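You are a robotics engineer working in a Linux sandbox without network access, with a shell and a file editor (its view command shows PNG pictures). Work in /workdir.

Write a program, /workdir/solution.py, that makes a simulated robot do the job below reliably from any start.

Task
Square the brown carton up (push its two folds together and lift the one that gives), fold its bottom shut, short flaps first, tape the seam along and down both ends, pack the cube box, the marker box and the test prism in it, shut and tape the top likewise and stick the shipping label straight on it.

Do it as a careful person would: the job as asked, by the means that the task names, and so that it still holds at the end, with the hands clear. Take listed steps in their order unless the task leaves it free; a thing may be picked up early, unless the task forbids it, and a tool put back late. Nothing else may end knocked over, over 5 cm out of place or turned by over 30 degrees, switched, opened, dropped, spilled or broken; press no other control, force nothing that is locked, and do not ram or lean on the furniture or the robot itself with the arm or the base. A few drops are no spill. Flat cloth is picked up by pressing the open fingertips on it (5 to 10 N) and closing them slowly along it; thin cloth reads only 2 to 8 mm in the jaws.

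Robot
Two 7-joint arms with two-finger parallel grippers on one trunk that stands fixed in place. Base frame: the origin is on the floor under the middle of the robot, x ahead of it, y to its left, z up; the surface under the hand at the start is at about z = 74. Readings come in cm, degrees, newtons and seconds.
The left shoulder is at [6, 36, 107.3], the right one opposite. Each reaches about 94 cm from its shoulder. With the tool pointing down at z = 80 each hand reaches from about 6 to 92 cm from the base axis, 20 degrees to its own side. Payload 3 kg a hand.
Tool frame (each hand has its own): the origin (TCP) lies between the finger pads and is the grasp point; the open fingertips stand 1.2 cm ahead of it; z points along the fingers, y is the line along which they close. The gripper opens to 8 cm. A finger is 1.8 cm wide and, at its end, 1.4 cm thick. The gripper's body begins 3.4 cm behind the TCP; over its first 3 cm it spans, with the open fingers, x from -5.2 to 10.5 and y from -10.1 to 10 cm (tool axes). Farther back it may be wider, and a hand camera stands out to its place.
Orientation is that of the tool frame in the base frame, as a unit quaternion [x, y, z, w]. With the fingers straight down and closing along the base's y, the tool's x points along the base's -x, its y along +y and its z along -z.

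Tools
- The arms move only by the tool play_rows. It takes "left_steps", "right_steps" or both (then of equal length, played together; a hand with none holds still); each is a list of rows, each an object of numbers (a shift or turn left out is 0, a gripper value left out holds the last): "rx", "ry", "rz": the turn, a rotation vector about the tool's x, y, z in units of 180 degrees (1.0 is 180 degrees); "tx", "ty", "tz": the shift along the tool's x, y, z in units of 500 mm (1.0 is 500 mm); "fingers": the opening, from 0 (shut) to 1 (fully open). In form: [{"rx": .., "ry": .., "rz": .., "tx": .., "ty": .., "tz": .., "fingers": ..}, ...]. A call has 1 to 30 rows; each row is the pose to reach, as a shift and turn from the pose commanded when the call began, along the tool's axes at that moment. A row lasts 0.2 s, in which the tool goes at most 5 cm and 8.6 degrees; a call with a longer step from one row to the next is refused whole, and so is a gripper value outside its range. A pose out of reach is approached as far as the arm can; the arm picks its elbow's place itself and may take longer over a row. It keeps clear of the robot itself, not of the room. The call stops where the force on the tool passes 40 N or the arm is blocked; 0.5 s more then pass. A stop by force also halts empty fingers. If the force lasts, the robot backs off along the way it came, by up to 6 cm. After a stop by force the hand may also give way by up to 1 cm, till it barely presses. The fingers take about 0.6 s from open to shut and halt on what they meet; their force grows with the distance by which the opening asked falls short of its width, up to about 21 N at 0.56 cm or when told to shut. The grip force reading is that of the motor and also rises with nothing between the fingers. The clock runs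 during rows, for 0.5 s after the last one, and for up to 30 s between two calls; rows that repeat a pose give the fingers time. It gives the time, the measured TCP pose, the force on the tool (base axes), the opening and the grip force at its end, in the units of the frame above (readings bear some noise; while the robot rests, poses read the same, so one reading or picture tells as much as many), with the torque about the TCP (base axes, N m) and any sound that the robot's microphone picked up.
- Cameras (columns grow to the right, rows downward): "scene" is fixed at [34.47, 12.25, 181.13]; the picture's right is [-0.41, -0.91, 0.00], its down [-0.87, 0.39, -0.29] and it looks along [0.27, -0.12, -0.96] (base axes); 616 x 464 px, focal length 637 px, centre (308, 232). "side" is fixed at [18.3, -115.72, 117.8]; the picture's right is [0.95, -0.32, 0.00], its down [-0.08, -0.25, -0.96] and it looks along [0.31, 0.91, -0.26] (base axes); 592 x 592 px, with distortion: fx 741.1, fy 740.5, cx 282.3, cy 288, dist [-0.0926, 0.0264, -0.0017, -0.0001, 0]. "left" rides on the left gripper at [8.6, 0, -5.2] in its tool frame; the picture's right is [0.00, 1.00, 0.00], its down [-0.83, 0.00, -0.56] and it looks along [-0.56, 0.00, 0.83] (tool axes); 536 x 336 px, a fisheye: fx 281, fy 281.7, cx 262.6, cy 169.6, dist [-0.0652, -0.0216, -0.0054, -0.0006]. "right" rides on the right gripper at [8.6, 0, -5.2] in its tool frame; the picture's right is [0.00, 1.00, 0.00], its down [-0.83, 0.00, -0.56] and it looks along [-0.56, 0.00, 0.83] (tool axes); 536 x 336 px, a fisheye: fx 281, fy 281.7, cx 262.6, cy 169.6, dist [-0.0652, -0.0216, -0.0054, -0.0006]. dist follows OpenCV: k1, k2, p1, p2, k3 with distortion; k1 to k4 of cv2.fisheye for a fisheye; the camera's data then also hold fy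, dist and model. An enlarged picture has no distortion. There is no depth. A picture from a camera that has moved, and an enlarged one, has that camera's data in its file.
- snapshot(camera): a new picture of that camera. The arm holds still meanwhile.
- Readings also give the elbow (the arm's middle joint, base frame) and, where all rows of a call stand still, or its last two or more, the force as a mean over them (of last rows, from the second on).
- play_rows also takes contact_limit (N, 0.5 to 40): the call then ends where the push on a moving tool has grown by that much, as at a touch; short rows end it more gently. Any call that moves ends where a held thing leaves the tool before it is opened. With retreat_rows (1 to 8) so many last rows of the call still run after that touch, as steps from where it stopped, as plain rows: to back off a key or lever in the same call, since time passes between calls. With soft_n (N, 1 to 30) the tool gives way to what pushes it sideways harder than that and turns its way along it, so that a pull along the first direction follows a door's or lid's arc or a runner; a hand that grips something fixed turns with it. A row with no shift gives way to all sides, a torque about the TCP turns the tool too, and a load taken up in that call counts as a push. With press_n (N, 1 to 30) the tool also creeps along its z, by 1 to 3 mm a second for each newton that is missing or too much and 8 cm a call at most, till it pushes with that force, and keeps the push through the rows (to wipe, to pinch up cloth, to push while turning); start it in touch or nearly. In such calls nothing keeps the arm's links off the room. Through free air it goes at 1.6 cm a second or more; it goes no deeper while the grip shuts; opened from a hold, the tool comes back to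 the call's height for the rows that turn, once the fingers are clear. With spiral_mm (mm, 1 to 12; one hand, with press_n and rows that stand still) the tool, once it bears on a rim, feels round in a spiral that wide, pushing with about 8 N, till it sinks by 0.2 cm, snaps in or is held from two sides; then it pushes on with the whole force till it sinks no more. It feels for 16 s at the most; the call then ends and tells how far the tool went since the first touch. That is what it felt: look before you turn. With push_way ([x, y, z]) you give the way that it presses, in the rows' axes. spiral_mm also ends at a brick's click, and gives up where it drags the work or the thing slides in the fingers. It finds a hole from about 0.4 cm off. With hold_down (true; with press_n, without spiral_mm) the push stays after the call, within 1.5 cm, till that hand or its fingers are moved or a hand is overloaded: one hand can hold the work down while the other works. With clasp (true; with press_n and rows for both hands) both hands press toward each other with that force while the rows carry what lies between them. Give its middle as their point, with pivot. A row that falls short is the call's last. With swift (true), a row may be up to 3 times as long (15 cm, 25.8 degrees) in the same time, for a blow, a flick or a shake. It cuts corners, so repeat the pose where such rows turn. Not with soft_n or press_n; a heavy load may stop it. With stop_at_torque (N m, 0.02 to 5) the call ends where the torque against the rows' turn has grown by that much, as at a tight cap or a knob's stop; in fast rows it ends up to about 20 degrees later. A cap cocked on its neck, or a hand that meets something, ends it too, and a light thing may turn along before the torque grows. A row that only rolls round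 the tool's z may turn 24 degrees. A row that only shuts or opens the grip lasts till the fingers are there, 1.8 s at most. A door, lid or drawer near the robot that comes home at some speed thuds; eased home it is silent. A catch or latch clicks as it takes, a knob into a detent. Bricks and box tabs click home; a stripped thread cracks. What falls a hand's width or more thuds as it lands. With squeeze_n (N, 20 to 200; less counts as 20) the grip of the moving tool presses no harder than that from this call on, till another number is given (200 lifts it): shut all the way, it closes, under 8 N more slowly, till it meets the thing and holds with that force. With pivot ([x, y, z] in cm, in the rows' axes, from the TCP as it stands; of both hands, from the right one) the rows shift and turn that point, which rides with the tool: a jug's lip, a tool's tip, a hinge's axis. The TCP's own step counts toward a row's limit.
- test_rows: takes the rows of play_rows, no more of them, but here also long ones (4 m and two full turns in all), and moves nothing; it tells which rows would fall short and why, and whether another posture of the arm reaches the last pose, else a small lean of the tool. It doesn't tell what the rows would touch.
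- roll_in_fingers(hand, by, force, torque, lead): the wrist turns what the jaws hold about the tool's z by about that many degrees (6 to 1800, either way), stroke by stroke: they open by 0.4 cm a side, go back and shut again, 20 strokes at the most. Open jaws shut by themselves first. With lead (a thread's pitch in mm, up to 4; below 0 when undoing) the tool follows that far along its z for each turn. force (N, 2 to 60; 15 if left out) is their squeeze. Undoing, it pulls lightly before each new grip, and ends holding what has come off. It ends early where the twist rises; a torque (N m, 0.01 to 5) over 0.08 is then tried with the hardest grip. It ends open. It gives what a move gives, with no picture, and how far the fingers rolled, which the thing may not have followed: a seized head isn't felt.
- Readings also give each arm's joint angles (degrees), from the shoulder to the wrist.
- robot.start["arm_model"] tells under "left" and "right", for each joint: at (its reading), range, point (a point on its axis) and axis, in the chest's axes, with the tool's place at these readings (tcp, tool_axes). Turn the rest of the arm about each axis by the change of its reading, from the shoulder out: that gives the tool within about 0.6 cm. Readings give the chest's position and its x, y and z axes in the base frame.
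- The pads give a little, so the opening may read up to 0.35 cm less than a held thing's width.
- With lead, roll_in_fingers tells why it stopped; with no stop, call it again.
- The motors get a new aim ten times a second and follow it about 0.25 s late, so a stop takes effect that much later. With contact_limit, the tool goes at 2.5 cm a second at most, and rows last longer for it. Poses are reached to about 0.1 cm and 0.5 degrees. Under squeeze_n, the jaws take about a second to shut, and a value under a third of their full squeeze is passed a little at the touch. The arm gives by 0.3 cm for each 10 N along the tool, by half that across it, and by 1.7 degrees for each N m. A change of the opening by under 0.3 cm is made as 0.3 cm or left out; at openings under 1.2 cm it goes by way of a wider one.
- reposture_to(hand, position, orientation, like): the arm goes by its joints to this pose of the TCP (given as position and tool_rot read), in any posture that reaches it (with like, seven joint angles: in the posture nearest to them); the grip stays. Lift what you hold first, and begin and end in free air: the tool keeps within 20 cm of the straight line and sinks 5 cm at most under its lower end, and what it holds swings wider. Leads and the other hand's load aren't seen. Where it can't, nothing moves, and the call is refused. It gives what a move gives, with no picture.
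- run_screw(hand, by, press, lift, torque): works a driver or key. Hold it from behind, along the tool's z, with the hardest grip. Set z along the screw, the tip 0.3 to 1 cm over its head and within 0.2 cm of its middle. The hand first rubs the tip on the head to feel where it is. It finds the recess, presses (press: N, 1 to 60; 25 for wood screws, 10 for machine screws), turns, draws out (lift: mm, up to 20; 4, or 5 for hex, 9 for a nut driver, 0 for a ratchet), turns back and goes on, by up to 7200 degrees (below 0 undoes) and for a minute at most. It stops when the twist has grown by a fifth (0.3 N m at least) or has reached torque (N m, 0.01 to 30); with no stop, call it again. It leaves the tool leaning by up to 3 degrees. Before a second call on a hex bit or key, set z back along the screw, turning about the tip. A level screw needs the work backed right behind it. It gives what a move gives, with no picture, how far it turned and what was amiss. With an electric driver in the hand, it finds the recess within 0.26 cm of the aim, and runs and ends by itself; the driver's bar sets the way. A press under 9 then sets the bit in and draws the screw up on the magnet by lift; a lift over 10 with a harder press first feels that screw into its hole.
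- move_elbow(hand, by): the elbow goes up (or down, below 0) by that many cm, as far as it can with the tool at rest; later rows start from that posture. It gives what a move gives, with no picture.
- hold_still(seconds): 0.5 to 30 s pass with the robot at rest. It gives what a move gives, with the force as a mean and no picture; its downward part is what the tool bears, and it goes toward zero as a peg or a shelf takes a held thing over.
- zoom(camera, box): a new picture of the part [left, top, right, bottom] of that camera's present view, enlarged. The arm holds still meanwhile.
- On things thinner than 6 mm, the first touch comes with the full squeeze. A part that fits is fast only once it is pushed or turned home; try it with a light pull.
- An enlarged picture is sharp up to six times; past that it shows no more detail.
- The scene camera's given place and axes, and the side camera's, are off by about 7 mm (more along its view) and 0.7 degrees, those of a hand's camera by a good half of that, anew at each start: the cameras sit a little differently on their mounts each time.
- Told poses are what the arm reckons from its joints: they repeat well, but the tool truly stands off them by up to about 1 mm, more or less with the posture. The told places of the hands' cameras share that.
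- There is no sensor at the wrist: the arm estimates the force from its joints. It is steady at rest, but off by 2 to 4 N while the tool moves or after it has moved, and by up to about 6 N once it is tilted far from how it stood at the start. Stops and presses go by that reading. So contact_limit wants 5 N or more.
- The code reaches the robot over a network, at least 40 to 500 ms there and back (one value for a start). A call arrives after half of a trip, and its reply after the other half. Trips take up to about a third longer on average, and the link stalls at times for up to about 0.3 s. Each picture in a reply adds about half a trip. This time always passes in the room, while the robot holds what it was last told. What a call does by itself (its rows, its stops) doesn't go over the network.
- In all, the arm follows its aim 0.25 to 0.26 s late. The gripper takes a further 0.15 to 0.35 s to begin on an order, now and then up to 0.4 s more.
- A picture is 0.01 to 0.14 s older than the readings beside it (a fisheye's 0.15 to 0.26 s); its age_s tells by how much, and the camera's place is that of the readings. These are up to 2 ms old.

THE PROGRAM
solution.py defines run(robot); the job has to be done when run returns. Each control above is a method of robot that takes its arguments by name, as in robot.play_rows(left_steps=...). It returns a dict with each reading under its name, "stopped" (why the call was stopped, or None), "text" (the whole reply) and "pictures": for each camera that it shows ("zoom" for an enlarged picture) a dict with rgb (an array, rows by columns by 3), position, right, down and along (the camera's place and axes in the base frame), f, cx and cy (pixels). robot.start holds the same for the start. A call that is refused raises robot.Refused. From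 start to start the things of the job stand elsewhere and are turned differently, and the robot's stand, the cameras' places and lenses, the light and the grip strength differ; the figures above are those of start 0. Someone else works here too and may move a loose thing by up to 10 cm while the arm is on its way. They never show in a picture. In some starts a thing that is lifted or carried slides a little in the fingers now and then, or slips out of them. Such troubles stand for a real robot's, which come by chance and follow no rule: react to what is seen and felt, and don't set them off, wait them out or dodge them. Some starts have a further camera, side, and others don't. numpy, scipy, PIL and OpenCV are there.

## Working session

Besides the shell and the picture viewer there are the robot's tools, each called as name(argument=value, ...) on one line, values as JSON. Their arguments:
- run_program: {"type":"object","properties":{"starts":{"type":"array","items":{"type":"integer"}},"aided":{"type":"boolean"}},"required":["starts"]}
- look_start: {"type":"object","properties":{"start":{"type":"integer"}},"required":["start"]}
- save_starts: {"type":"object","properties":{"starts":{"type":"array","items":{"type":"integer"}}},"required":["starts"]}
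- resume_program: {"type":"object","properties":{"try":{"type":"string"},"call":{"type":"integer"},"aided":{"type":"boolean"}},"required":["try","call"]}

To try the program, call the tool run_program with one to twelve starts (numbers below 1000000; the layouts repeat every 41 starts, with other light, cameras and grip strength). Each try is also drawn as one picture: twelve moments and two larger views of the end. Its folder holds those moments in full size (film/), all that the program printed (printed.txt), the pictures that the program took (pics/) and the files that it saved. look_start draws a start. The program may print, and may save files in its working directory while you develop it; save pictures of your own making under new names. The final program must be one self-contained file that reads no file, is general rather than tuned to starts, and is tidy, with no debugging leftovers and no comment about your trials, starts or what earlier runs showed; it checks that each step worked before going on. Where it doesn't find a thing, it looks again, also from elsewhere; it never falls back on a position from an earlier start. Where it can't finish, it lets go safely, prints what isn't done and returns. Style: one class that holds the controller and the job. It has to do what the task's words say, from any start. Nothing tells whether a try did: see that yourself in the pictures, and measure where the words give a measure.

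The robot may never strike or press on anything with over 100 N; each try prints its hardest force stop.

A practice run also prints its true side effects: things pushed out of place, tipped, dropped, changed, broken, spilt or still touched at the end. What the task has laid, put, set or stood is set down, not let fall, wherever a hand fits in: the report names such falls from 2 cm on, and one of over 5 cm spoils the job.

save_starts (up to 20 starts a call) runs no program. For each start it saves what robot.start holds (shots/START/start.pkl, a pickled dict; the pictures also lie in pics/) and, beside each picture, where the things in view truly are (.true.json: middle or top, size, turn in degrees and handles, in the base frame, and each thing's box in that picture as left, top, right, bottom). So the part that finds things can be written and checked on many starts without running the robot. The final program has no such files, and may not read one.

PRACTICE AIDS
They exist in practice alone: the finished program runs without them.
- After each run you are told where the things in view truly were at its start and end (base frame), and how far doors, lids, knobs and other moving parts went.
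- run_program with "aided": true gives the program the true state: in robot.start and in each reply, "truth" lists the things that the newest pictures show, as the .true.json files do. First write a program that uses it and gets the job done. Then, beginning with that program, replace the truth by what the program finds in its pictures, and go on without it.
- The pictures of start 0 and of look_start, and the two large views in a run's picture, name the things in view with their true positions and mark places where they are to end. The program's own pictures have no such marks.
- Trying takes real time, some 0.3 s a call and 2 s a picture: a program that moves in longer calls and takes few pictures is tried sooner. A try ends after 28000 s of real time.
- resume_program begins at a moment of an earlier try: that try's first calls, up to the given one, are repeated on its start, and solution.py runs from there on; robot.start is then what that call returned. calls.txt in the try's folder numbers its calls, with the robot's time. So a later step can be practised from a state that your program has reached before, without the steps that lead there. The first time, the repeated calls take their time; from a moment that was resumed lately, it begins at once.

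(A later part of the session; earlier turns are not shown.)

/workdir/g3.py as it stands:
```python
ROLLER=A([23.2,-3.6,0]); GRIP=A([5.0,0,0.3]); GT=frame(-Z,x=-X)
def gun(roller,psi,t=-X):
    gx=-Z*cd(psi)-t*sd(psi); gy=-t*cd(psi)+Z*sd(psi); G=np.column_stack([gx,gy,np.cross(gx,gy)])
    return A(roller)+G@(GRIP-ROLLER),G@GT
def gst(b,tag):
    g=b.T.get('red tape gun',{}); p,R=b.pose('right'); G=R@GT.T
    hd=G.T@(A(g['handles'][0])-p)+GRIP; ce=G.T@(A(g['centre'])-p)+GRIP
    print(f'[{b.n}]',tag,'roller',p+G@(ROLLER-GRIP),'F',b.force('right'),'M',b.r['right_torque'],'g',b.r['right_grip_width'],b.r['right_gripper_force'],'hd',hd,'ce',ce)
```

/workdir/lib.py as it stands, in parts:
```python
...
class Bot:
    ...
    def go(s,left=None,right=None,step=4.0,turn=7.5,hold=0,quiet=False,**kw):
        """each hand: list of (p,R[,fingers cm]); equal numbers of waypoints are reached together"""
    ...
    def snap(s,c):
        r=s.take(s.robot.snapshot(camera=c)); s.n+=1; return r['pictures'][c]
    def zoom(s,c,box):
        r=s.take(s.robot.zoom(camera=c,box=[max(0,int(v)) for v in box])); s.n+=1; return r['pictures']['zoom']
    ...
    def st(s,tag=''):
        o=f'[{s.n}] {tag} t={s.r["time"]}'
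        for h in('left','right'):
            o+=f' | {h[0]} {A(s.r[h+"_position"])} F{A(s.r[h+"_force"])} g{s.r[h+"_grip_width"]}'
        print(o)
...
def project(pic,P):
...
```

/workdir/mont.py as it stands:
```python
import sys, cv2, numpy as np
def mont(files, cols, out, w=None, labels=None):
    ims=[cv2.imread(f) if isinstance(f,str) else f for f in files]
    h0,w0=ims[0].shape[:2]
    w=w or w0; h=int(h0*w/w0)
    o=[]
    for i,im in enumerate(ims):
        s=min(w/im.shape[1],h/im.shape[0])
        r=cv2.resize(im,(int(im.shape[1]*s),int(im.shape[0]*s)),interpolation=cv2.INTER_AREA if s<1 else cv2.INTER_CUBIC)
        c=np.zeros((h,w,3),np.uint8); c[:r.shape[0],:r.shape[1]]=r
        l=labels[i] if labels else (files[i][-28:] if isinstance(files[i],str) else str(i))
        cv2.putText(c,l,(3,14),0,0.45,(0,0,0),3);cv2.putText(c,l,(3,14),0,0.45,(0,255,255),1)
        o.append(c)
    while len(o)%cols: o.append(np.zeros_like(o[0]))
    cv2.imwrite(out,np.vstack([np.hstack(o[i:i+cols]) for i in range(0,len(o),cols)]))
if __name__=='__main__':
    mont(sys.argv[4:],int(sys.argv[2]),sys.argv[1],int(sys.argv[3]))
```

resume_program(try="014_start20", call=13, aided=true)

```text
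start 20: the program ran to its end; ended at 43 s after 16 calls; force stops 0; side effects: parcel left is still touched; parcel gun is still touched; picture: runs/015_start20/film.png
truly, at the start (base frame, cm): brown carton middle [57.5, -2.0, 74.2], turned -90.0 degrees; cube box middle [44.6, 19.2, 75.5], turned -30.0 degrees; brown carton inside top [53.0, -2.0, 82.3], turned -90.0 degrees; marker box middle [59.1, 21.9, 75.7], turned -94.0 degrees; test prism middle [58.5, 38.2, 75.8], turned -10.0 degrees; shipping label middle [73.0, 25.0, 81.5], turned -90.0 degrees; brown carton back wall middle [57.5, -18.0, 75.1], turned to 178.0 degrees (shut 90.0, open 0.0); brown carton right wall middle [57.5, -21.0, 74.5], turned to 2.0 degrees (shut 90.0, open 0.0); brown carton back bottom flap middle [48.4, -18.0, 75.1], turned to 0.0 degrees (shut 90.0, open 0.0); brown carton right bottom flap middle [48.8, -21.0, 74.5], turned to -0.0 degrees (shut 90.0, open 0.0); brown carton back top flap middle [66.6, -18.0, 75.1], turned to 0.0 degrees (shut 90.0, open 0.0); brown carton right top flap middle [66.3, -21.0, 74.5], turned to -0.0 degrees (shut 90.0, open 0.0); brown carton front bottom flap middle [48.4, -2.0, 74.2], turned to 0.0 degrees (shut 90.0, open 0.0); brown carton left wall middle [57.5, 1.0, 74.8], turned to 2.0 degrees (shut 90.0, open 0.0); brown carton left bottom flap middle [48.8, 1.0, 74.8], turned to 0.0 degrees (shut 90.0, open 0.0); brown carton front top flap middle [66.6, -2.0, 74.2], turned to 0.0 degrees (shut 90.0, open 0.0)
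truly, at the end (base frame, cm): brown carton middle [57.7, -2.1, 74.3], turned -90.0 degrees; cube box middle [44.6, 19.2, 75.5], turned -30.0 degrees; brown carton inside top [53.2, -2.2, 82.5], turned -90.0 degrees; marker box middle [59.1, 21.9, 75.7], turned -94.0 degrees; test prism middle [58.5, 38.2, 75.8], turned -10.0 degrees; shipping label middle [73.0, 25.0, 81.5], turned -90.0 degrees; brown carton left wall middle [57.7, 0.9, 75.0], turned to 2.0 degrees (shut 90.0, open 0.0); red tape gun middle [60.2, -19.9, 91.3], turned 3.0 degrees; brown carton left bottom flap middle [48.9, 0.9, 75.0], turned to 0.0 degrees (shut 90.0, open 0.0); brown carton left top flap middle [66.4, 0.9, 75.0], turned to 0.0 degrees (shut 90.0, open 0.0); brown carton front bottom flap middle [48.5, -2.1, 74.3], turned to 0.0 degrees (shut 90.0, open 0.0); brown carton front top flap middle [66.8, -2.1, 74.3], turned to 0.1 degrees (shut 90.0, open 0.0); brown carton back wall middle [57.6, -18.1, 75.0], turned to 178.0 degrees (shut 90.0, open 0.0); brown carton right wall middle [57.6, -21.1, 74.3], turned to 2.0 degrees (shut 90.0, open 0.0); brown carton back top flap middle [66.7, -18.1, 75.0], turned to 0.3 degrees (shut 90.0, open 0.0); brown carton back bottom flap middle [48.4, -18.1, 75.0], turned to 0.0 degrees (shut 90.0, open 0.0)
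truly, parts that move: brown carton back wall turns from 90 (shut) to 0 (open) degrees: 178 at the start, 178 to 178 on the way, 178 at the end; brown carton right wall turns from 90 (shut) to 0 (open) degrees: 2 at the start, 2 to 2 on the way, 2 at the end; brown carton back bottom flap turns from 90 (shut) to 0 (open) degrees: 0 at the start, 0 to 0 on the way, 0 at the end; brown carton right bottom flap turns from 90 (shut) to 0 (open) degrees: -0 at the start, -0 to -0 on the way, -0 at the end; brown carton back top flap turns from 90 (shut) to 0 (open) degrees: 0 at the start, 0 to 0.6 on the way, 0.3 at the end; brown carton right top flap turns from 90 (shut) to 0 (open) degrees: -0 at the start, -0.1 to 0.1 on the way, 0.1 at the end; brown carton front bottom flap turns from 90 (shut) to 0 (open) degrees: 0 at the start, 0 to 0 on the way, 0 at the end; brown carton left wall turns from 90 (shut) to 0 (open) degrees: 2 at the start, 2 to 2 on the way, 2 at the end
[2]  t=23.7 | l [57.6   2.88 76.2 ] F[-3.6  3.1 10.4] g3.95 | r [ 68.31 -20.33  99.51] F[-0.8 -2.8 -4.5] g2.2
[3] above roller [ 68.01 -20.01  77.22] F [-1.  -3.2 -2.9] M [-0.31, -0.14, -0.14] g 2.2 38.9 hd [0.09 0.   0.05] ce [ 9.44  1.69 -0.03]
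[4] z76.6 roller [ 68.07 -19.98  76.77] F [-0.6 -2.3  3.3] M [-0.17, -0.3, -0.11] g 2.2 39.5 hd [ 0.14 -0.03 -0.03] ce [ 9.5   1.74 -0.01]
[5] z76.3 roller [ 68.09 -20.    76.75] F [-1.2 -2.8 10. ] M [-0.25, -0.19, -0.12] g 2.2 39.0 hd [ 0.11 -0.04 -0.  ] ce [9.48 1.72 0.  ]
[6] z76.0 roller [ 68.1  -19.96  76.74] F [-2.1 -3.3 14.4] M [-0.29, -0.08, -0.14] g 2.2 39.1 hd [0.12 0.01 0.04] ce [9.46 1.69 0.04]
[7] z75.7 roller [ 68.12 -19.97  76.67] F [-2.8 -4.3 21. ] M [-0.35, 0.2, -0.22] g 2.2 39.1 hd [ 0.04 -0.05 -0.01] ce [9.49 1.74 0.02]
[8] x67 roller [ 67.8  -19.85  76.69] F [ 2.2 -3.5 18.6] M [-0.18, -0.6, -0.08] g 2.2 39.4 hd [ 0.13 -0.04  0.01] ce [9.48 1.7  0.07]
[9] x66 roller [ 66.69 -19.79  76.7 ] F [ 1.4 -2.3 19.4] M [-0.05, -0.73, -0.23] g 2.2 38.6 hd [ 0.15 -0.01 -0.  ] ce [ 9.5   1.76 -0.02]
[10] x64 roller [ 64.82 -19.83  76.73] F [ 2.3 -1.6 18.5] M [0.06, -0.72, 0.02] g 2.2 38.6 hd [ 0.17 -0.03 -0.02] ce [ 9.43  1.71 -0.05]
[11] x61 roller [ 61.78 -19.77  76.72] F [ 1.9 -2.1 20.6] M [0.01, -0.52, -0.09] g 2.2 39.2 hd [ 0.06 -0.06 -0.01] ce [ 9.4   1.7  -0.02]
[12] x57 roller [ 57.82 -19.76  76.7 ] F [ 2.3 -2.4 22.8] M [0.2, -0.49, -0.01] g 2.2 39.0 hd [ 0.14 -0.04 -0.02] ce [ 9.39  1.71 -0.03]
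['brown carton', 'cube box', 'inside', 'marker box', 'test prism', 'shipping label', 'left wall', 'red tape gun', 'left bottom flap', 'left top flap', 'front bottom flap', 'front top flap', 'back wall', 'back bottom flap', 'back top flap', 'right wall', 'right top flap']
```

```bash
cd /workdir && python3 mont.py v/a.png 3 560 $(ls runs/015_start20/pics/*.png | tail -3)
```

```text
(no output)
```

View /workdir/v/a.png

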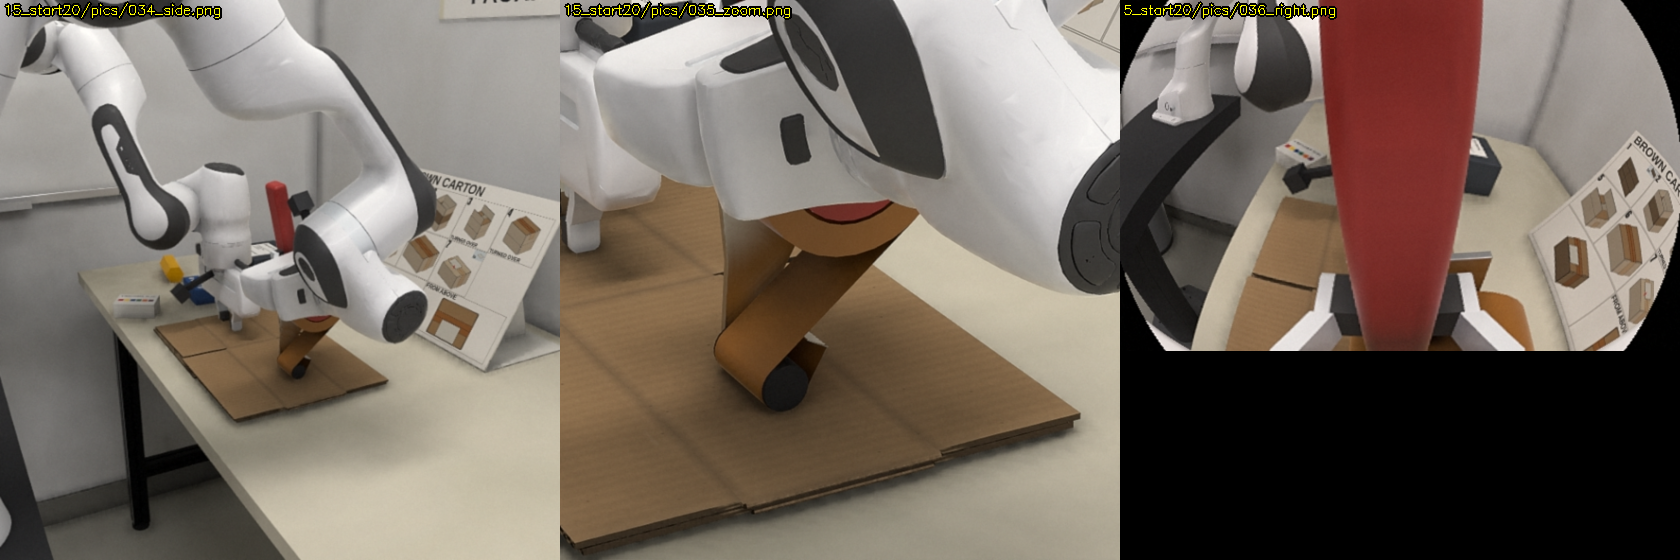

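```bash
cd /workdir && cat > e4.py <<'E'
def run(robot):
    b=Bot(robot); b.go(left=(b.cmd['left'][0]-Z*.5,None),step=.2,hold=2); pic=b.snap('side'); b.st()
    b.go(right=gun([60,-20,80],-37),step=2,hold=3); gst(b,'above')
    for z in(77,76.6,76.3,76.0):
        b.go(right=gun([60,-20,z],-37),step=.3,hold=3); gst(b,'z%.1f'%z)
    u=project(pic,[60,-20,80])[0]
    b.zoom('side',[u[0]-90,u[1]-90,u[0]+90,u[1]+90])
    for x in(58,54,50):
        b.go(right=gun([x,-20,76.0],-37),step=.5,hold=3); gst(b,'x%d'%x)
    b.zoom('side',[u[0]-90,u[1]-90,u[0]+90,u[1]+90])
    b.go(right=gun([48,-20,82.0],-20),step=.5,hold=3); gst(b,'up')
    b.zoom('side',[u[0]-90,u[1]-90,u[0]+90,u[1]+90])
E
./mk g3.py e4.py
```

```text
(no output)
```

resume_program(try="014_start20", call=13, aided=true)

```text
start 20: the program ran to its end; ended at 48 s after 15 calls; force stops 0; side effects: parcel left is still touched; parcel gun is still touched; picture: runs/016_start20/film.png
truly, at the start (base frame, cm): brown carton middle [57.5, -2.0, 74.2], turned -90.0 degrees; cube box middle [44.6, 19.2, 75.5], turned -30.0 degrees; brown carton inside top [53.0, -2.0, 82.3], turned -90.0 degrees; marker box middle [59.1, 21.9, 75.7], turned -94.0 degrees; test prism middle [58.5, 38.2, 75.8], turned -10.0 degrees; shipping label middle [73.0, 25.0, 81.5], turned -90.0 degrees; brown carton back wall middle [57.5, -18.0, 75.1], turned to 178.0 degrees (shut 90.0, open 0.0); brown carton right wall middle [57.5, -21.0, 74.5], turned to 2.0 degrees (shut 90.0, open 0.0); brown carton back bottom flap middle [48.4, -18.0, 75.1], turned to 0.0 degrees (shut 90.0, open 0.0); brown carton right bottom flap middle [48.8, -21.0, 74.5], turned to -0.0 degrees (shut 90.0, open 0.0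); brown carton back top flap middle [66.6, -18.0, 75.1], turned to 0.0 degrees (shut 90.0, open 0.0); brown carton right top flap middle [66.3, -21.0, 74.5], turned to -0.0 degrees (shut 90.0, open 0.0); brown carton front bottom flap middle [48.4, -2.0, 74.2], turned to 0.0 degrees (shut 90.0, open 0.0); brown carton left wall middle [57.5, 1.0, 74.8], turned to 2.0 degrees (shut 90.0, open 0.0); brown carton left bottom flap middle [48.8, 1.0, 74.8], turned to 0.0 degrees (shut 90.0, open 0.0); brown carton front top flap middle [66.6, -2.0, 74.2], turned to 0.0 degrees (shut 90.0, open 0.0)
truly, at the end (base frame, cm): brown carton middle [57.7, -2.1, 74.2], turned -90.0 degrees; cube box middle [44.6, 19.2, 75.5], turned -30.0 degrees; brown carton inside top [53.2, -2.1, 82.3], turned -90.0 degrees; marker box middle [59.1, 21.9, 75.7], turned -94.0 degrees; test prism middle [58.5, 38.2, 75.8], turned -10.0 degrees; shipping label middle [73.0, 25.0, 81.5], turned -90.0 degrees; brown carton left wall middle [57.7, 0.9, 74.8], turned to 2.0 degrees (shut 90.0, open 0.0); red tape gun middle [57.7, -20.1, 93.1], turned 180.0 degrees; brown carton left bottom flap middle [48.9, 0.9, 74.8], turned to 0.0 degrees (shut 90.0, open 0.0); brown carton left top flap middle [66.4, 0.8, 74.8], turned to 0.0 degrees (shut 90.0, open 0.0); brown carton front bottom flap middle [48.5, -2.1, 74.2], turned to 0.1 degrees (shut 90.0, open 0.0); brown carton front top flap middle [66.8, -2.2, 74.2], turned to 0.1 degrees (shut 90.0, open 0.0); brown carton back wall middle [57.6, -18.1, 75.1], turned to 178.0 degrees (shut 90.0, open 0.0); brown carton back bottom flap middle [48.4, -18.1, 75.1], turned to 0.4 degrees (shut 90.0, open 0.0); brown carton back top flap middle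 [66.7, -18.2, 75.1], turned to 0.0 degrees (shut 90.0, open 0.0); brown carton right wall middle [57.6, -21.1, 74.5], turned to 2.0 degrees (shut 90.0, open 0.0)
truly, parts that move: brown carton back wall turns from 90 (shut) to 0 (open) degrees: 178 at the start, 178 to 178 on the way, 178 at the end; brown carton right wall turns from 90 (shut) to 0 (open) degrees: 2 at the start, 2 to 2 on the way, 2 at the end; brown carton back bottom flap turns from 90 (shut) to 0 (open) degrees: 0 at the start, 0 to 0.4 on the way, 0.4 at the end; brown carton right bottom flap turns from 90 (shut) to 0 (open) degrees: -0 at the start, -0 to -0 on the way, -0 at the end; brown carton back top flap turns from 90 (shut) to 0 (open) degrees: 0 at the start, 0 to 0 on the way, 0 at the end; brown carton right top flap turns from 90 (shut) to 0 (open) degrees: -0 at the start, -0 to -0 on the way, -0 at the end; brown carton front bottom flap turns from 90 (shut) to 0 (open) degrees: 0 at the start, 0 to 0.1 on the way, 0.1 at the end; brown carton left wall turns from 90 (shut) to 0 (open) degrees: 2 at the start, 2 to 2 on the way, 2 at the end
[2]  t=23.7 | l [57.6   2.88 76.2 ] F[-3.6  3.1 10.4] g3.95 | r [ 68.31 -20.33  99.51] F[-0.8 -2.8 -4.5] g2.2
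[3] above roller [ 59.99 -19.93  79.95] F [-1.8 -1.6 -4.5] M [-0.03, -0.43, -0.19] g 2.2 38.9 hd [ 0.1  -0.01 -0.04] ce [9.42 1.72 0.  ]
[4] z77.0 roller [ 59.96 -19.99  77.09] F [-1.6 -2.4 -3.7] M [-0.14, -0.35, -0.1] g 2.2 39.5 hd [0.12 0.06 0.05] ce [ 9.49  1.75 -0.03]
[5] z76.6 roller [ 59.76 -19.97  76.98] F [-0.1 -3.1  1.5] M [-0.29, 0.3, 0.0] g 2.2 38.5 hd [ 0.09 -0.05  0.07] ce [ 9.49  1.72 -0.01]
[6] z76.3 roller [ 59.65 -19.99  76.93] F [ 0.1 -3.2  3.5] M [-0.23, 0.55, 0.11] g 2.2 38.6 hd [ 0.11 -0.   -0.  ] ce [9.47 1.74 0.  ]
[7] z76.0 roller [ 59.58 -19.97  76.8 ] F [ 0.5 -2.8  5.6] M [-0.21, 0.72, 0.05] g 2.2 39.6 hd [ 0.04  0.06 -0.01] ce [9.44 1.63 0.01]
[9] x58 roller [ 57.61 -19.97  76.77] F [ 0.8 -2.4  4.4] M [-0.12, 0.82, -0.1] g 2.2 39.1 hd [0.1  0.02 0.03] ce [ 9.5   1.61 -0.03]
[10] x54 roller [ 53.6  -19.97  76.72] F [ 0.3 -1.9  4.2] M [-0.03, 0.89, -0.19] g 2.2 39.4 hd [0.07 0.06 0.03] ce [ 9.47  1.63 -0.03]
[11] x50 roller [ 49.7  -19.92  76.71] F [ 1.1 -2.1  3.5] M [-0.07, 0.78, 0.05] g 2.2 39.1 hd [0.12 0.01 0.06] ce [ 9.47  1.64 -0.  ]
[14] up roller [ 47.98 -20.05  82.02] F [-0.8 -2.7 -5.4] M [0.12, -0.24, -0.26] g 2.2 39.3 hd [ 0.16 -0.05 -0.01] ce [9.44 1.67 0.03]
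```

```bash
cd /workdir && python3 mont.py v/a.png 3 560 $(ls runs/016_start20/pics/*.png | tail -3)
```

```text
(no output)
```

View /workdir/v/a.png

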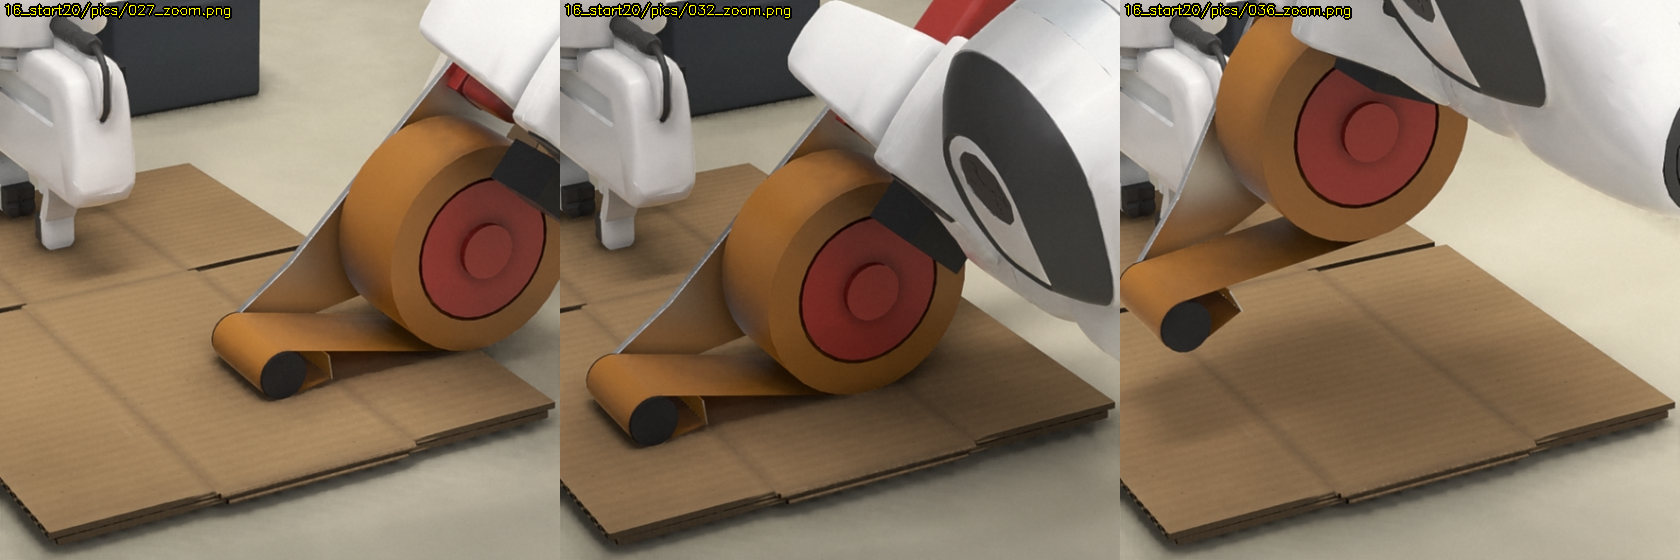

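```bash
cd /workdir; ls; cat lib.py
```

```text
__pycache__
dev.py
e1.py
e2.py
e3.py
e4.py
g3.py
kin.py
lib.py
mk
mont.py
ortho.py
pics
runs
shots
solution.py
start0
v
import numpy as np, json, cv2
from scipy.spatial.transform import Rotation as Rot
np.set_printoptions(precision=2, suppress=True, linewidth=170)
X,Y,Z=np.eye(3)
A=np.array
def unit(v):
    v=np.asarray(v,float); return v/np.linalg.norm(v)
def rot(axis,deg): return Rot.from_rotvec(unit(axis)*np.radians(deg)).as_matrix()
def frame(z,x=None,y=None):
    z=unit(z)
    if x is not None:
        x=unit(np.asarray(x,float)-z*np.dot(x,z)); y=np.cross(z,x)
    else:
        y=unit(np.asarray(y,float)-z*np.dot(y,z)); x=np.cross(y,z)
    return np.column_stack([x,y,z])
DOWN=frame(-Z,x=-X)
def ang(Ra,Rb): return np.degrees(Rot.from_matrix(Ra.T@Rb).magnitude())
def sd(a): return np.sin(np.radians(a))
def cd(a): return np.cos(np.radians(a))
class Arm:
    def __init__(s,m,chest):
        s.at=A(m['at']); s.lim=A(m['range']); s.pt=A(m['point'])+chest; s.ax=A([unit(a) for a in m['axis']])
        s.p0=A(m['tcp'])+chest; s.R0=Rot.from_matrix(A(m['tool_axes']).T).as_matrix()
    def fk(s,q):
        R=np.eye(3); t=np.zeros(3); P=[]; W=[]
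        Rs=Rot.from_rotvec(s.ax*np.radians(A(q)-s.at)[:,None]).as_matrix()
        for i in range(7):
            P.append(R@s.pt[i]+t); W.append(R@s.ax[i])
            t=t+R@(s.pt[i]-Rs[i]@s.pt[i]); R=R@Rs[i]
        return R@s.p0+t,R@s.R0,A(P),A(W)
    def ik(s,p,R,q,n=60,bias=None):
        q=A(q,float)
        for i in range(n):
            p1,R1,P,W=s.fk(q)
            e=np.r_[(p-p1)/30,Rot.from_matrix(R@R1.T).as_rotvec()]
            if np.abs(e).max()<3e-4 and (bias is None or i>25): break
            J=np.vstack([np.cross(W,p1-P).T/30,W.T]); m=np.linalg.norm(e)
            if m>.3: e*=.3/m
            Ji=J.T@np.linalg.inv(J@J.T+1e-3*np.eye(6)); d=Ji@e
            if bias is not None and i<25:
                nv=np.linalg.svd(J)[2][-1]; d+=nv*np.clip(nv@np.radians(bias(q))*.5,-.15,.15)
            q=np.clip(q+np.degrees(d),s.lim[:,0]+1,s.lim[:,1]-1)
        p1,R1,_,_=s.fk(q)
        return q,np.linalg.norm(p-p1)+ang(R,R1)*.3
MODEL={'left': {'at': [-0.31, -7.1, -1.43, 126.65, -0.24, 60.35, -1.69], 'range': [[-164.0, 164.0], [-99.0, 99.0], [-164.0, 164.0], [6.0, 174.0], [-164.0, 164.0], [-33.0, 179.0], [-209.0, 119.0]], 'point': [[6.0, 36.0, 0.0], [6.0, 36.0, 0.0], [2.1, 35.98, 31.36], [10.28, 36.23, 32.38], [47.74, 37.33, 20.61], [47.74, 37.33, 20.61], [56.55, 37.58, 9.93]], 'axis': [[0.0, 0.0, -1.0], [-0.0054, 1.0, 0.0], [0.1236, 0.0007, -0.9923], [-0.0302, 0.9995, -0.0031], [-0.8696, -0.0248, 0.4932], [-0.0281, 0.9996, 0.0006], [-0.0017, -0.0006, 1.0]], 'slides': [False, False, False, False, False, False, False], 'tcp': [56.57, 37.59, -0.07], 'tool_axes': [[-1.0, 0.0014, -0.0017], [0.0014, 1.0, 0.0006], [0.0017, 0.0006, -1.0]]}, 'right': {'at': [15.77, -1.66, 5.5, 125.62, 0.24, 56.06, 21.12], 'range': [[-164.0, 164.0], [-99.0, 99.0], [-164.0, 164.0], [6.0, 174.0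], [-164.0, 164.0], [-33.0, 179.0], [-209.0, 119.0]], 'point': [[6.0, -36.0, 0.0], [6.0, -36.0, 0.0], [5.12, -36.25, 31.59], [12.8, -33.26, 31.83], [46.79, -20.07, 17.21], [46.79, -20.07, 17.21], [54.99, -16.89, 6.51]], 'axis': [[0.0, 0.0, 1.0], [-0.2718, 0.9624, 0.0], [-0.0279, -0.0079, 0.9996], [-0.3628, 0.9319, -0.0028], [0.7734, 0.2995, -0.5587], [-0.3607, 0.9327, 0.0006], [-0.0007, 0.0004, -1.0]], 'slides': [False, False, False, False, False, False, False], 'tcp': [54.98, -16.89, -3.49], 'tool_axes': [[-1.0, -0.0004, 0.0007], [-0.0004, 1.0, 0.0004], [-0.0007, 0.0004, -1.0]]}}
ARM={h:Arm(MODEL[h],A([0,0,107.3])) for h in MODEL}
def interp(a,b,step=4.,turn=7.5):
    k=max(1,int(np.ceil(max(np.linalg.norm(A(b[0])-a[0])/step,ang(a[1],b[1])/turn)-1e-6))); rv=Rot.from_matrix(a[1].T@b[1]).as_rotvec()
    return [(A(a[0])+(A(b[0])-a[0])*j/k,a[1]@Rot.from_rotvec(rv*j/k).as_matrix()) for j in range(1,k+1)]
def follow(h,q,path,verbose=True):
    arm=ARM[h]; cur=arm.fk(q)[:2]; worst=0; marg=999
    for w in path:
        for p,R in interp(cur,w,3,6):
            q,e=arm.ik(p,R,q,n=12); worst=max(worst,e); marg=min(marg,(q-arm.lim[:,0]).min(),(arm.lim[:,1]-q).min())
        cur=(A(w[0],float),w[1])
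        if verbose: P=arm.fk(q)[2]; print(h,np.round(q).astype(int),'err %.1f marg %.0f'%(worst,marg),'elbow',P[3].round(),'wrist',P[4].round())
    return q,worst,marg
class Bot:
    def __init__(s,robot):
        s.robot=robot; s.r=robot.start; s.T={}; s.cmd={}; s.n=0; s.imgs=[]
        s.take(s.r)
        for h in('left','right'): s.sync(h)
    def take(s,r):
        if 'left_position' in r: s.r=r
        for t in r.get('truth') or []: s.T[t['name'].replace('brown carton ','')]=t
        return r
    def pose(s,h): return A(s.r[h+'_position'],float),Rot.from_quat(s.r[h+'_tool_rot']).as_matrix()
    def sync(s,h): s.cmd[h]=s.pose(h)
    def force(s,h): return A(s.r[h+'_force'])
    def go(s,left=None,right=None,step=4.0,turn=7.5,hold=0,quiet=False,**kw):
        """each hand: list of (p,R[,fingers cm]); equal numbers of waypoints are reached together"""
        W={h:(w if isinstance(w,list) else [w]) for h,w in(('left',left),('right',right)) if w is not None}
        n=max(len(w) for w in W.values()); rows={h:[] for h in W}; cur={h:s.cmd[h] for h in W}
        for i in range(n):
            tg={}
            for h,w in W.items():
                e=w[min(i,len(w)-1)]
                tg[h]=(cur[h][0] if e[0] is None else A(e[0],float),cur[h][1] if e[1] is None else e[1],e[2] if len(e)>2 else None)
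            k=max(1,*[int(np.ceil(max(np.linalg.norm(tg[h][0]-cur[h][0])/step,ang(cur[h][1],tg[h][1])/turn)-1e-6)) for h in W])
            for h in W:
                rv=Rot.from_matrix(cur[h][1].T@tg[h][1]).as_rotvec()
                for j in range(1,k+1):
                    rows[h].append((cur[h][0]+(tg[h][0]-cur[h][0])*j/k,cur[h][1]@Rot.from_rotvec(rv*j/k).as_matrix(),tg[h][2]))
                cur[h]=tg[h][:2]
        for h in W: rows[h]+= [rows[h][-1]]*(hold if hold else 1)
        N=len(next(iter(rows.values()))); a=0
        while a<N:
            b=min(a+22,N) if N-a>22 else N
            args={}
            for h in W:
                p0,R0=s.cmd[h]; L=[]
                for p,R,f in rows[h][a:b]:
                    t=R0.T@(p-p0)/50; rv=Rot.from_matrix(R0.T@R).as_rotvec()/np.pi
                    d=dict(zip(('tx','ty','tz','rx','ry','rz'),map(float,(*t,*rv))))
                    if f is not None: d['fingers']=float(np.clip(f/8,0,1))
                    L.append(d)
                args[h+'_steps']=L
            r=s.take(s.robot.play_rows(**args,**kw)); s.n+=1
            for h in W: s.cmd[h]=rows[h][b-1][:2]
            extra=[l for l in r['text'].split('\n') if not l.startswith(('stops so far','stopped in','time','left_','right_','chest','left joints','right joints'))]
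            if r['stopped'] or extra: print('   !',s.n,r['stopped'],extra)
            if r['stopped'] or 'press_n' in kw or 'soft_n' in kw:
                for h in W: s.sync(h)
                if r['stopped']: return r
            for h in W:
                p,R=s.pose(h); e=np.linalg.norm(p-s.cmd[h][0]); ea=ang(R,s.cmd[h][1])
                if e>1.6 or ea>4: print('   ! off',h,round(e,2),round(ea,1),s.r[h+'_joint angles'])
            a=b
        return r
    def grip(s,left=None,right=None,**kw):
        return s.go(left=None if left is None else (None,None,left),right=None if right is None else (None,None,right),**kw)
    def snap(s,c):
        r=s.take(s.robot.snapshot(camera=c)); s.n+=1; return r['pictures'][c]
    def zoom(s,c,box):
        r=s.take(s.robot.zoom(camera=c,box=[max(0,int(v)) for v in box])); s.n+=1; return r['pictures']['zoom']
    def wait(s,t): s.n+=1; return s.take(s.robot.hold_still(seconds=t))
    def st(s,tag=''):
        o=f'[{s.n}] {tag} t={s.r["time"]}'
        for h in('left','right'):
            o+=f' | {h[0]} {A(s.r[h+"_position"])} F{A(s.r[h+"_force"])} g{s.r[h+"_grip_width"]}'
        print(o)
    def q(s): print('   q',s.r['left_joint angles'],s.r['right_joint angles'])
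    def angles(s,tag=''):
        c=s.T.get('brown carton',{})
        g=lambda n:s.T.get(n,{}).get('now')
        print('   ',tag,'C',c.get('centre'),c.get('yaw'),c.get('tilt'),'walls',[g(k+' wall') for k in('left','back','right')],'bot LRFB',[g(k+' bottom flap') for k in('left','right','front','back')],'top',[g(k+' top flap') for k in('left','right','front','back')])
def project(pic,P):
    P=np.atleast_2d(P)-pic['position']; x,y,z=P@pic['right'],P@pic['down'],P@pic['along']
    a,b=x/z,y/z; r=np.hypot(a,b)+1e-12; m=pic.get('model')
    if m=='fisheye':
        t=np.arctan2(np.hypot(x,y),z); k=pic['dist']; d=t*(1+k[0]*t**2+k[1]*t**4+k[2]*t**6+k[3]*t**8); n=np.hypot(x,y)+1e-12; a,b=x/n*d,y/n*d
    elif m:
        k1,k2,p1,p2,k3=pic['dist']; g=1+k1*r**2+k2*r**4+k3*r**6
        a,b=a*g+2*p1*a*b+p2*(r*r+2*a*a),b*g+p1*(r*r+2*b*b)+2*p2*a*b
    return np.column_stack([pic['cx']+pic['f']*a,pic['cy']+pic.get('fy',pic['f'])*b])
def campic(b,h):
    pic=dict(b.robot.start['pictures'][h]) if h in b.robot.start.get('pictures',{}) else dict(f=281.,cx=262.6,cy=169.6,fy=281.7,dist=[-0.0652,-0.0216,-0.0054,-0.0006],model='fisheye')
    p,R=b.pose(h); pic.update(position=p+R@A([8.6,0,-5.2]),right=R@Y,down=R@A([-.8275,0,-.5615]),along=R@A([-.5615,0,.8275])); return pic
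def zoom_at(b,h,P,half):
    u=project(campic(b,h),P)[0]; u=np.clip(u,[half*1.6,half],[536-half*1.6,336-half])
    return b.zoom(h,[u[0]-half*1.6,u[1]-half,u[0]+half*1.6,u[1]+half])
def look_pose(target,along,dist,right):
    """tool pose whose camera looks along 'along' at target"""
    C=frame(along,x=right); Rc=np.column_stack([Y,A([-.8275,0,-.5615]),A([-.5615,0,.8275])])
    R=Rot.from_matrix(C@Rc.T).as_matrix(); return A(target)-unit(along)*dist-R@A([8.6,0,-5.2]),R
```

```bash
cd /workdir; cat g3.py; echo ------; cat e3.py; echo ------; cat e2.py; echo -----; cat dev.py; cat mk; cat mont.py
```

```text
ROLLER=A([23.2,-3.6,0]); GRIP=A([5.0,0,0.3]); GT=frame(-Z,x=-X)
def gun(roller,psi,t=-X):
    gx=-Z*cd(psi)-t*sd(psi); gy=-t*cd(psi)+Z*sd(psi); G=np.column_stack([gx,gy,np.cross(gx,gy)])
    return A(roller)+G@(GRIP-ROLLER),G@GT
def gst(b,tag):
    g=b.T.get('red tape gun',{}); p,R=b.pose('right'); G=R@GT.T
    hd=G.T@(A(g['handles'][0])-p)+GRIP; ce=G.T@(A(g['centre'])-p)+GRIP
    print(f'[{b.n}]',tag,'roller',p+G@(ROLLER-GRIP),'F',b.force('right'),'M',b.r['right_torque'],'g',b.r['right_grip_width'],b.r['right_gripper_force'],'hd',hd,'ce',ce)
------
ROLLER=A([23.2,-3.6,0]); GRIP=A([5.0,0,0.3]); GT=frame(-Z,x=-X)
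def gun(roller,psi,t=-X):
    gx=-Z*cd(psi)-t*sd(psi); gy=-t*cd(psi)+Z*sd(psi); G=np.column_stack([gx,gy,np.cross(gx,gy)])
    return A(roller)+G@(GRIP-ROLLER),G@GT
def gst(b,tag):
    g=b.T.get('red tape gun',{}); p,R=b.pose('right'); G=R@GT.T
    hd=G.T@(A(g['handles'][0])-p)+GRIP; ce=G.T@(A(g['centre'])-p)+GRIP
    print(f'[{b.n}]',tag,'roller',p+G@(ROLLER-GRIP),'F',b.force('right'),'M',b.r['right_torque'],'g',b.r['right_grip_width'],b.r['right_gripper_force'],'hd',hd,'ce',ce)
def run(robot):
    b=Bot(robot); b.go(right=([56,-46,100],DOWN,4.5)); b.snap('right'); b.snap('side'); g=b.T['red tape gun']
    G=rot(Z,g['yaw']); p=A(g['handles'][0])+G@GRIP; R=G@GT
    b.go(right=[(p+Z*6,R),(p,R)],left=([57.5,3,85],DOWN,4),step=2,hold=3); b.grip(right=0); gst(b,'gripped')
    b.go(right=(p+Z*6,R),step=1,hold=3); b.snap('side'); gst(b,'lifted')
    b.go(right=[(p+Z*20,R),gun([68,-20,81],10)],hold=3); b.snap('side'); gst(b,'upright')
    b.go(left=([57.5,3,76.6],DOWN),step=2); b.go(left=([57.5,3,75.5],DOWN),step=.2,contact_limit=12); b.st()
------
def run(robot):
    b=Bot(robot); b.snap('side'); c=b.T['brown carton']; C=A(c['centre']); C[2]=74
    u=rot(Z,c['yaw'])@X; v=np.cross(Z,u)
    P=lambda a,bb,z: C+a*u+bb*v+z*Z
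    RL=b.cmd['left'][1]; RR=frame(-Z,x=-u)
    def fold(th):
        if th<=90: return P(11+16*cd(th)+0.35*sd(th)+0.9,0,0.7+16*sd(th)-3.4-0.25)
        rho=max(16-4.6/sd(th),10)
        return P(11+rho*cd(th)+0.35*sd(th)+0.9,0,0.35+rho*sd(th)-0.35*cd(th)+1.2)
    b.go(right=(fold(66),RR),step=0.5); b.st('seat'); b.angles()
    pl=b.cmd['left'][0]
    b.go(right=[(fold(t),RR) for t in np.arange(66,83,2)],left=[(pl-u*0.16*(t-66)*.5,RL) for t in np.arange(66,83,2)],step=1); b.st('82'); b.angles()
    b.go(left=[(pl-u*3+Z*6,RL),(pl-u*22+Z*15,RL)],step=3); b.st('left away'); b.snap('side'); b.angles()
    for a,e in((82,100),(100,120),(120,140)):
        b.go(right=[(fold(t),RR) for t in np.arange(a,e+1,2)],step=1); b.st(f'th{e}'); b.snap('side'); b.angles()
    b.go(right=[(fold(t)+1*u+Z*3,RR) for t in np.arange(140,60,-4)],step=1); b.wait(1); b.snap('side'); b.angles('released')
-----
import json, numpy as np, cv2, pickle
from lib import *
def load(f):
    d=json.load(open(f.replace('.png','.json')))
    for k in('position','right','down','along','dist'):
        if k in d: d[k]=np.array(d[k],float)
    d['rgb']=cv2.imread(f)[:,:,::-1].copy(); return d
def ray(p,u):
    a=(u[0]-p['cx'])/p['f']; b=(u[1]-p['cy'])/p.get('fy',p['f'])
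    if p.get('model')=='fisheye':
        K=np.array([[p['f'],0,p['cx']],[0,p['fy'],p['cy']],[0,0,1]]); a,b=cv2.fisheye.undistortPoints(np.array([[u]],float),K,p['dist'])[0,0]
    elif p.get('model'):
        K=np.array([[p['f'],0,p['cx']],[0,p['fy'],p['cy']],[0,0,1]]); a,b=cv2.undistortPoints(np.array([[u]],float),K,p['dist'])[0,0]
    return a*p['right']+b*p['down']+p['along']
def onz(p,u,z):
    d=ray(p,u); return p['position']+d*(z-p['position'][2])/d[2]
#!/bin/bash
cd /workdir; cat lib.py "$@" > solution.py; python3 -m py_compile solution.py
import sys, cv2, numpy as np
def mont(files, cols, out, w=None, labels=None):
    ims=[cv2.imread(f) if isinstance(f,str) else f for f in files]
    h0,w0=ims[0].shape[:2]
    w=w or w0; h=int(h0*w/w0)
    o=[]
    for i,im in enumerate(ims):
        s=min(w/im.shape[1],h/im.shape[0])
        r=cv2.resize(im,(int(im.shape[1]*s),int(im.shape[0]*s)),interpolation=cv2.INTER_AREA if s<1 else cv2.INTER_CUBIC)
        c=np.zeros((h,w,3),np.uint8); c[:r.shape[0],:r.shape[1]]=r
        l=labels[i] if labels else (files[i][-28:] if isinstance(files[i],str) else str(i))
        cv2.putText(c,l,(3,14),0,0.45,(0,0,0),3);cv2.putText(c,l,(3,14),0,0.45,(0,255,255),1)
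        o.append(c)
    while len(o)%cols: o.append(np.zeros_like(o[0]))
    cv2.imwrite(out,np.vstack([np.hstack(o[i:i+cols]) for i in range(0,len(o),cols)]))
if __name__=='__main__':
    mont(sys.argv[4:],int(sys.argv[2]),sys.argv[1],int(sys.argv[3]))
```

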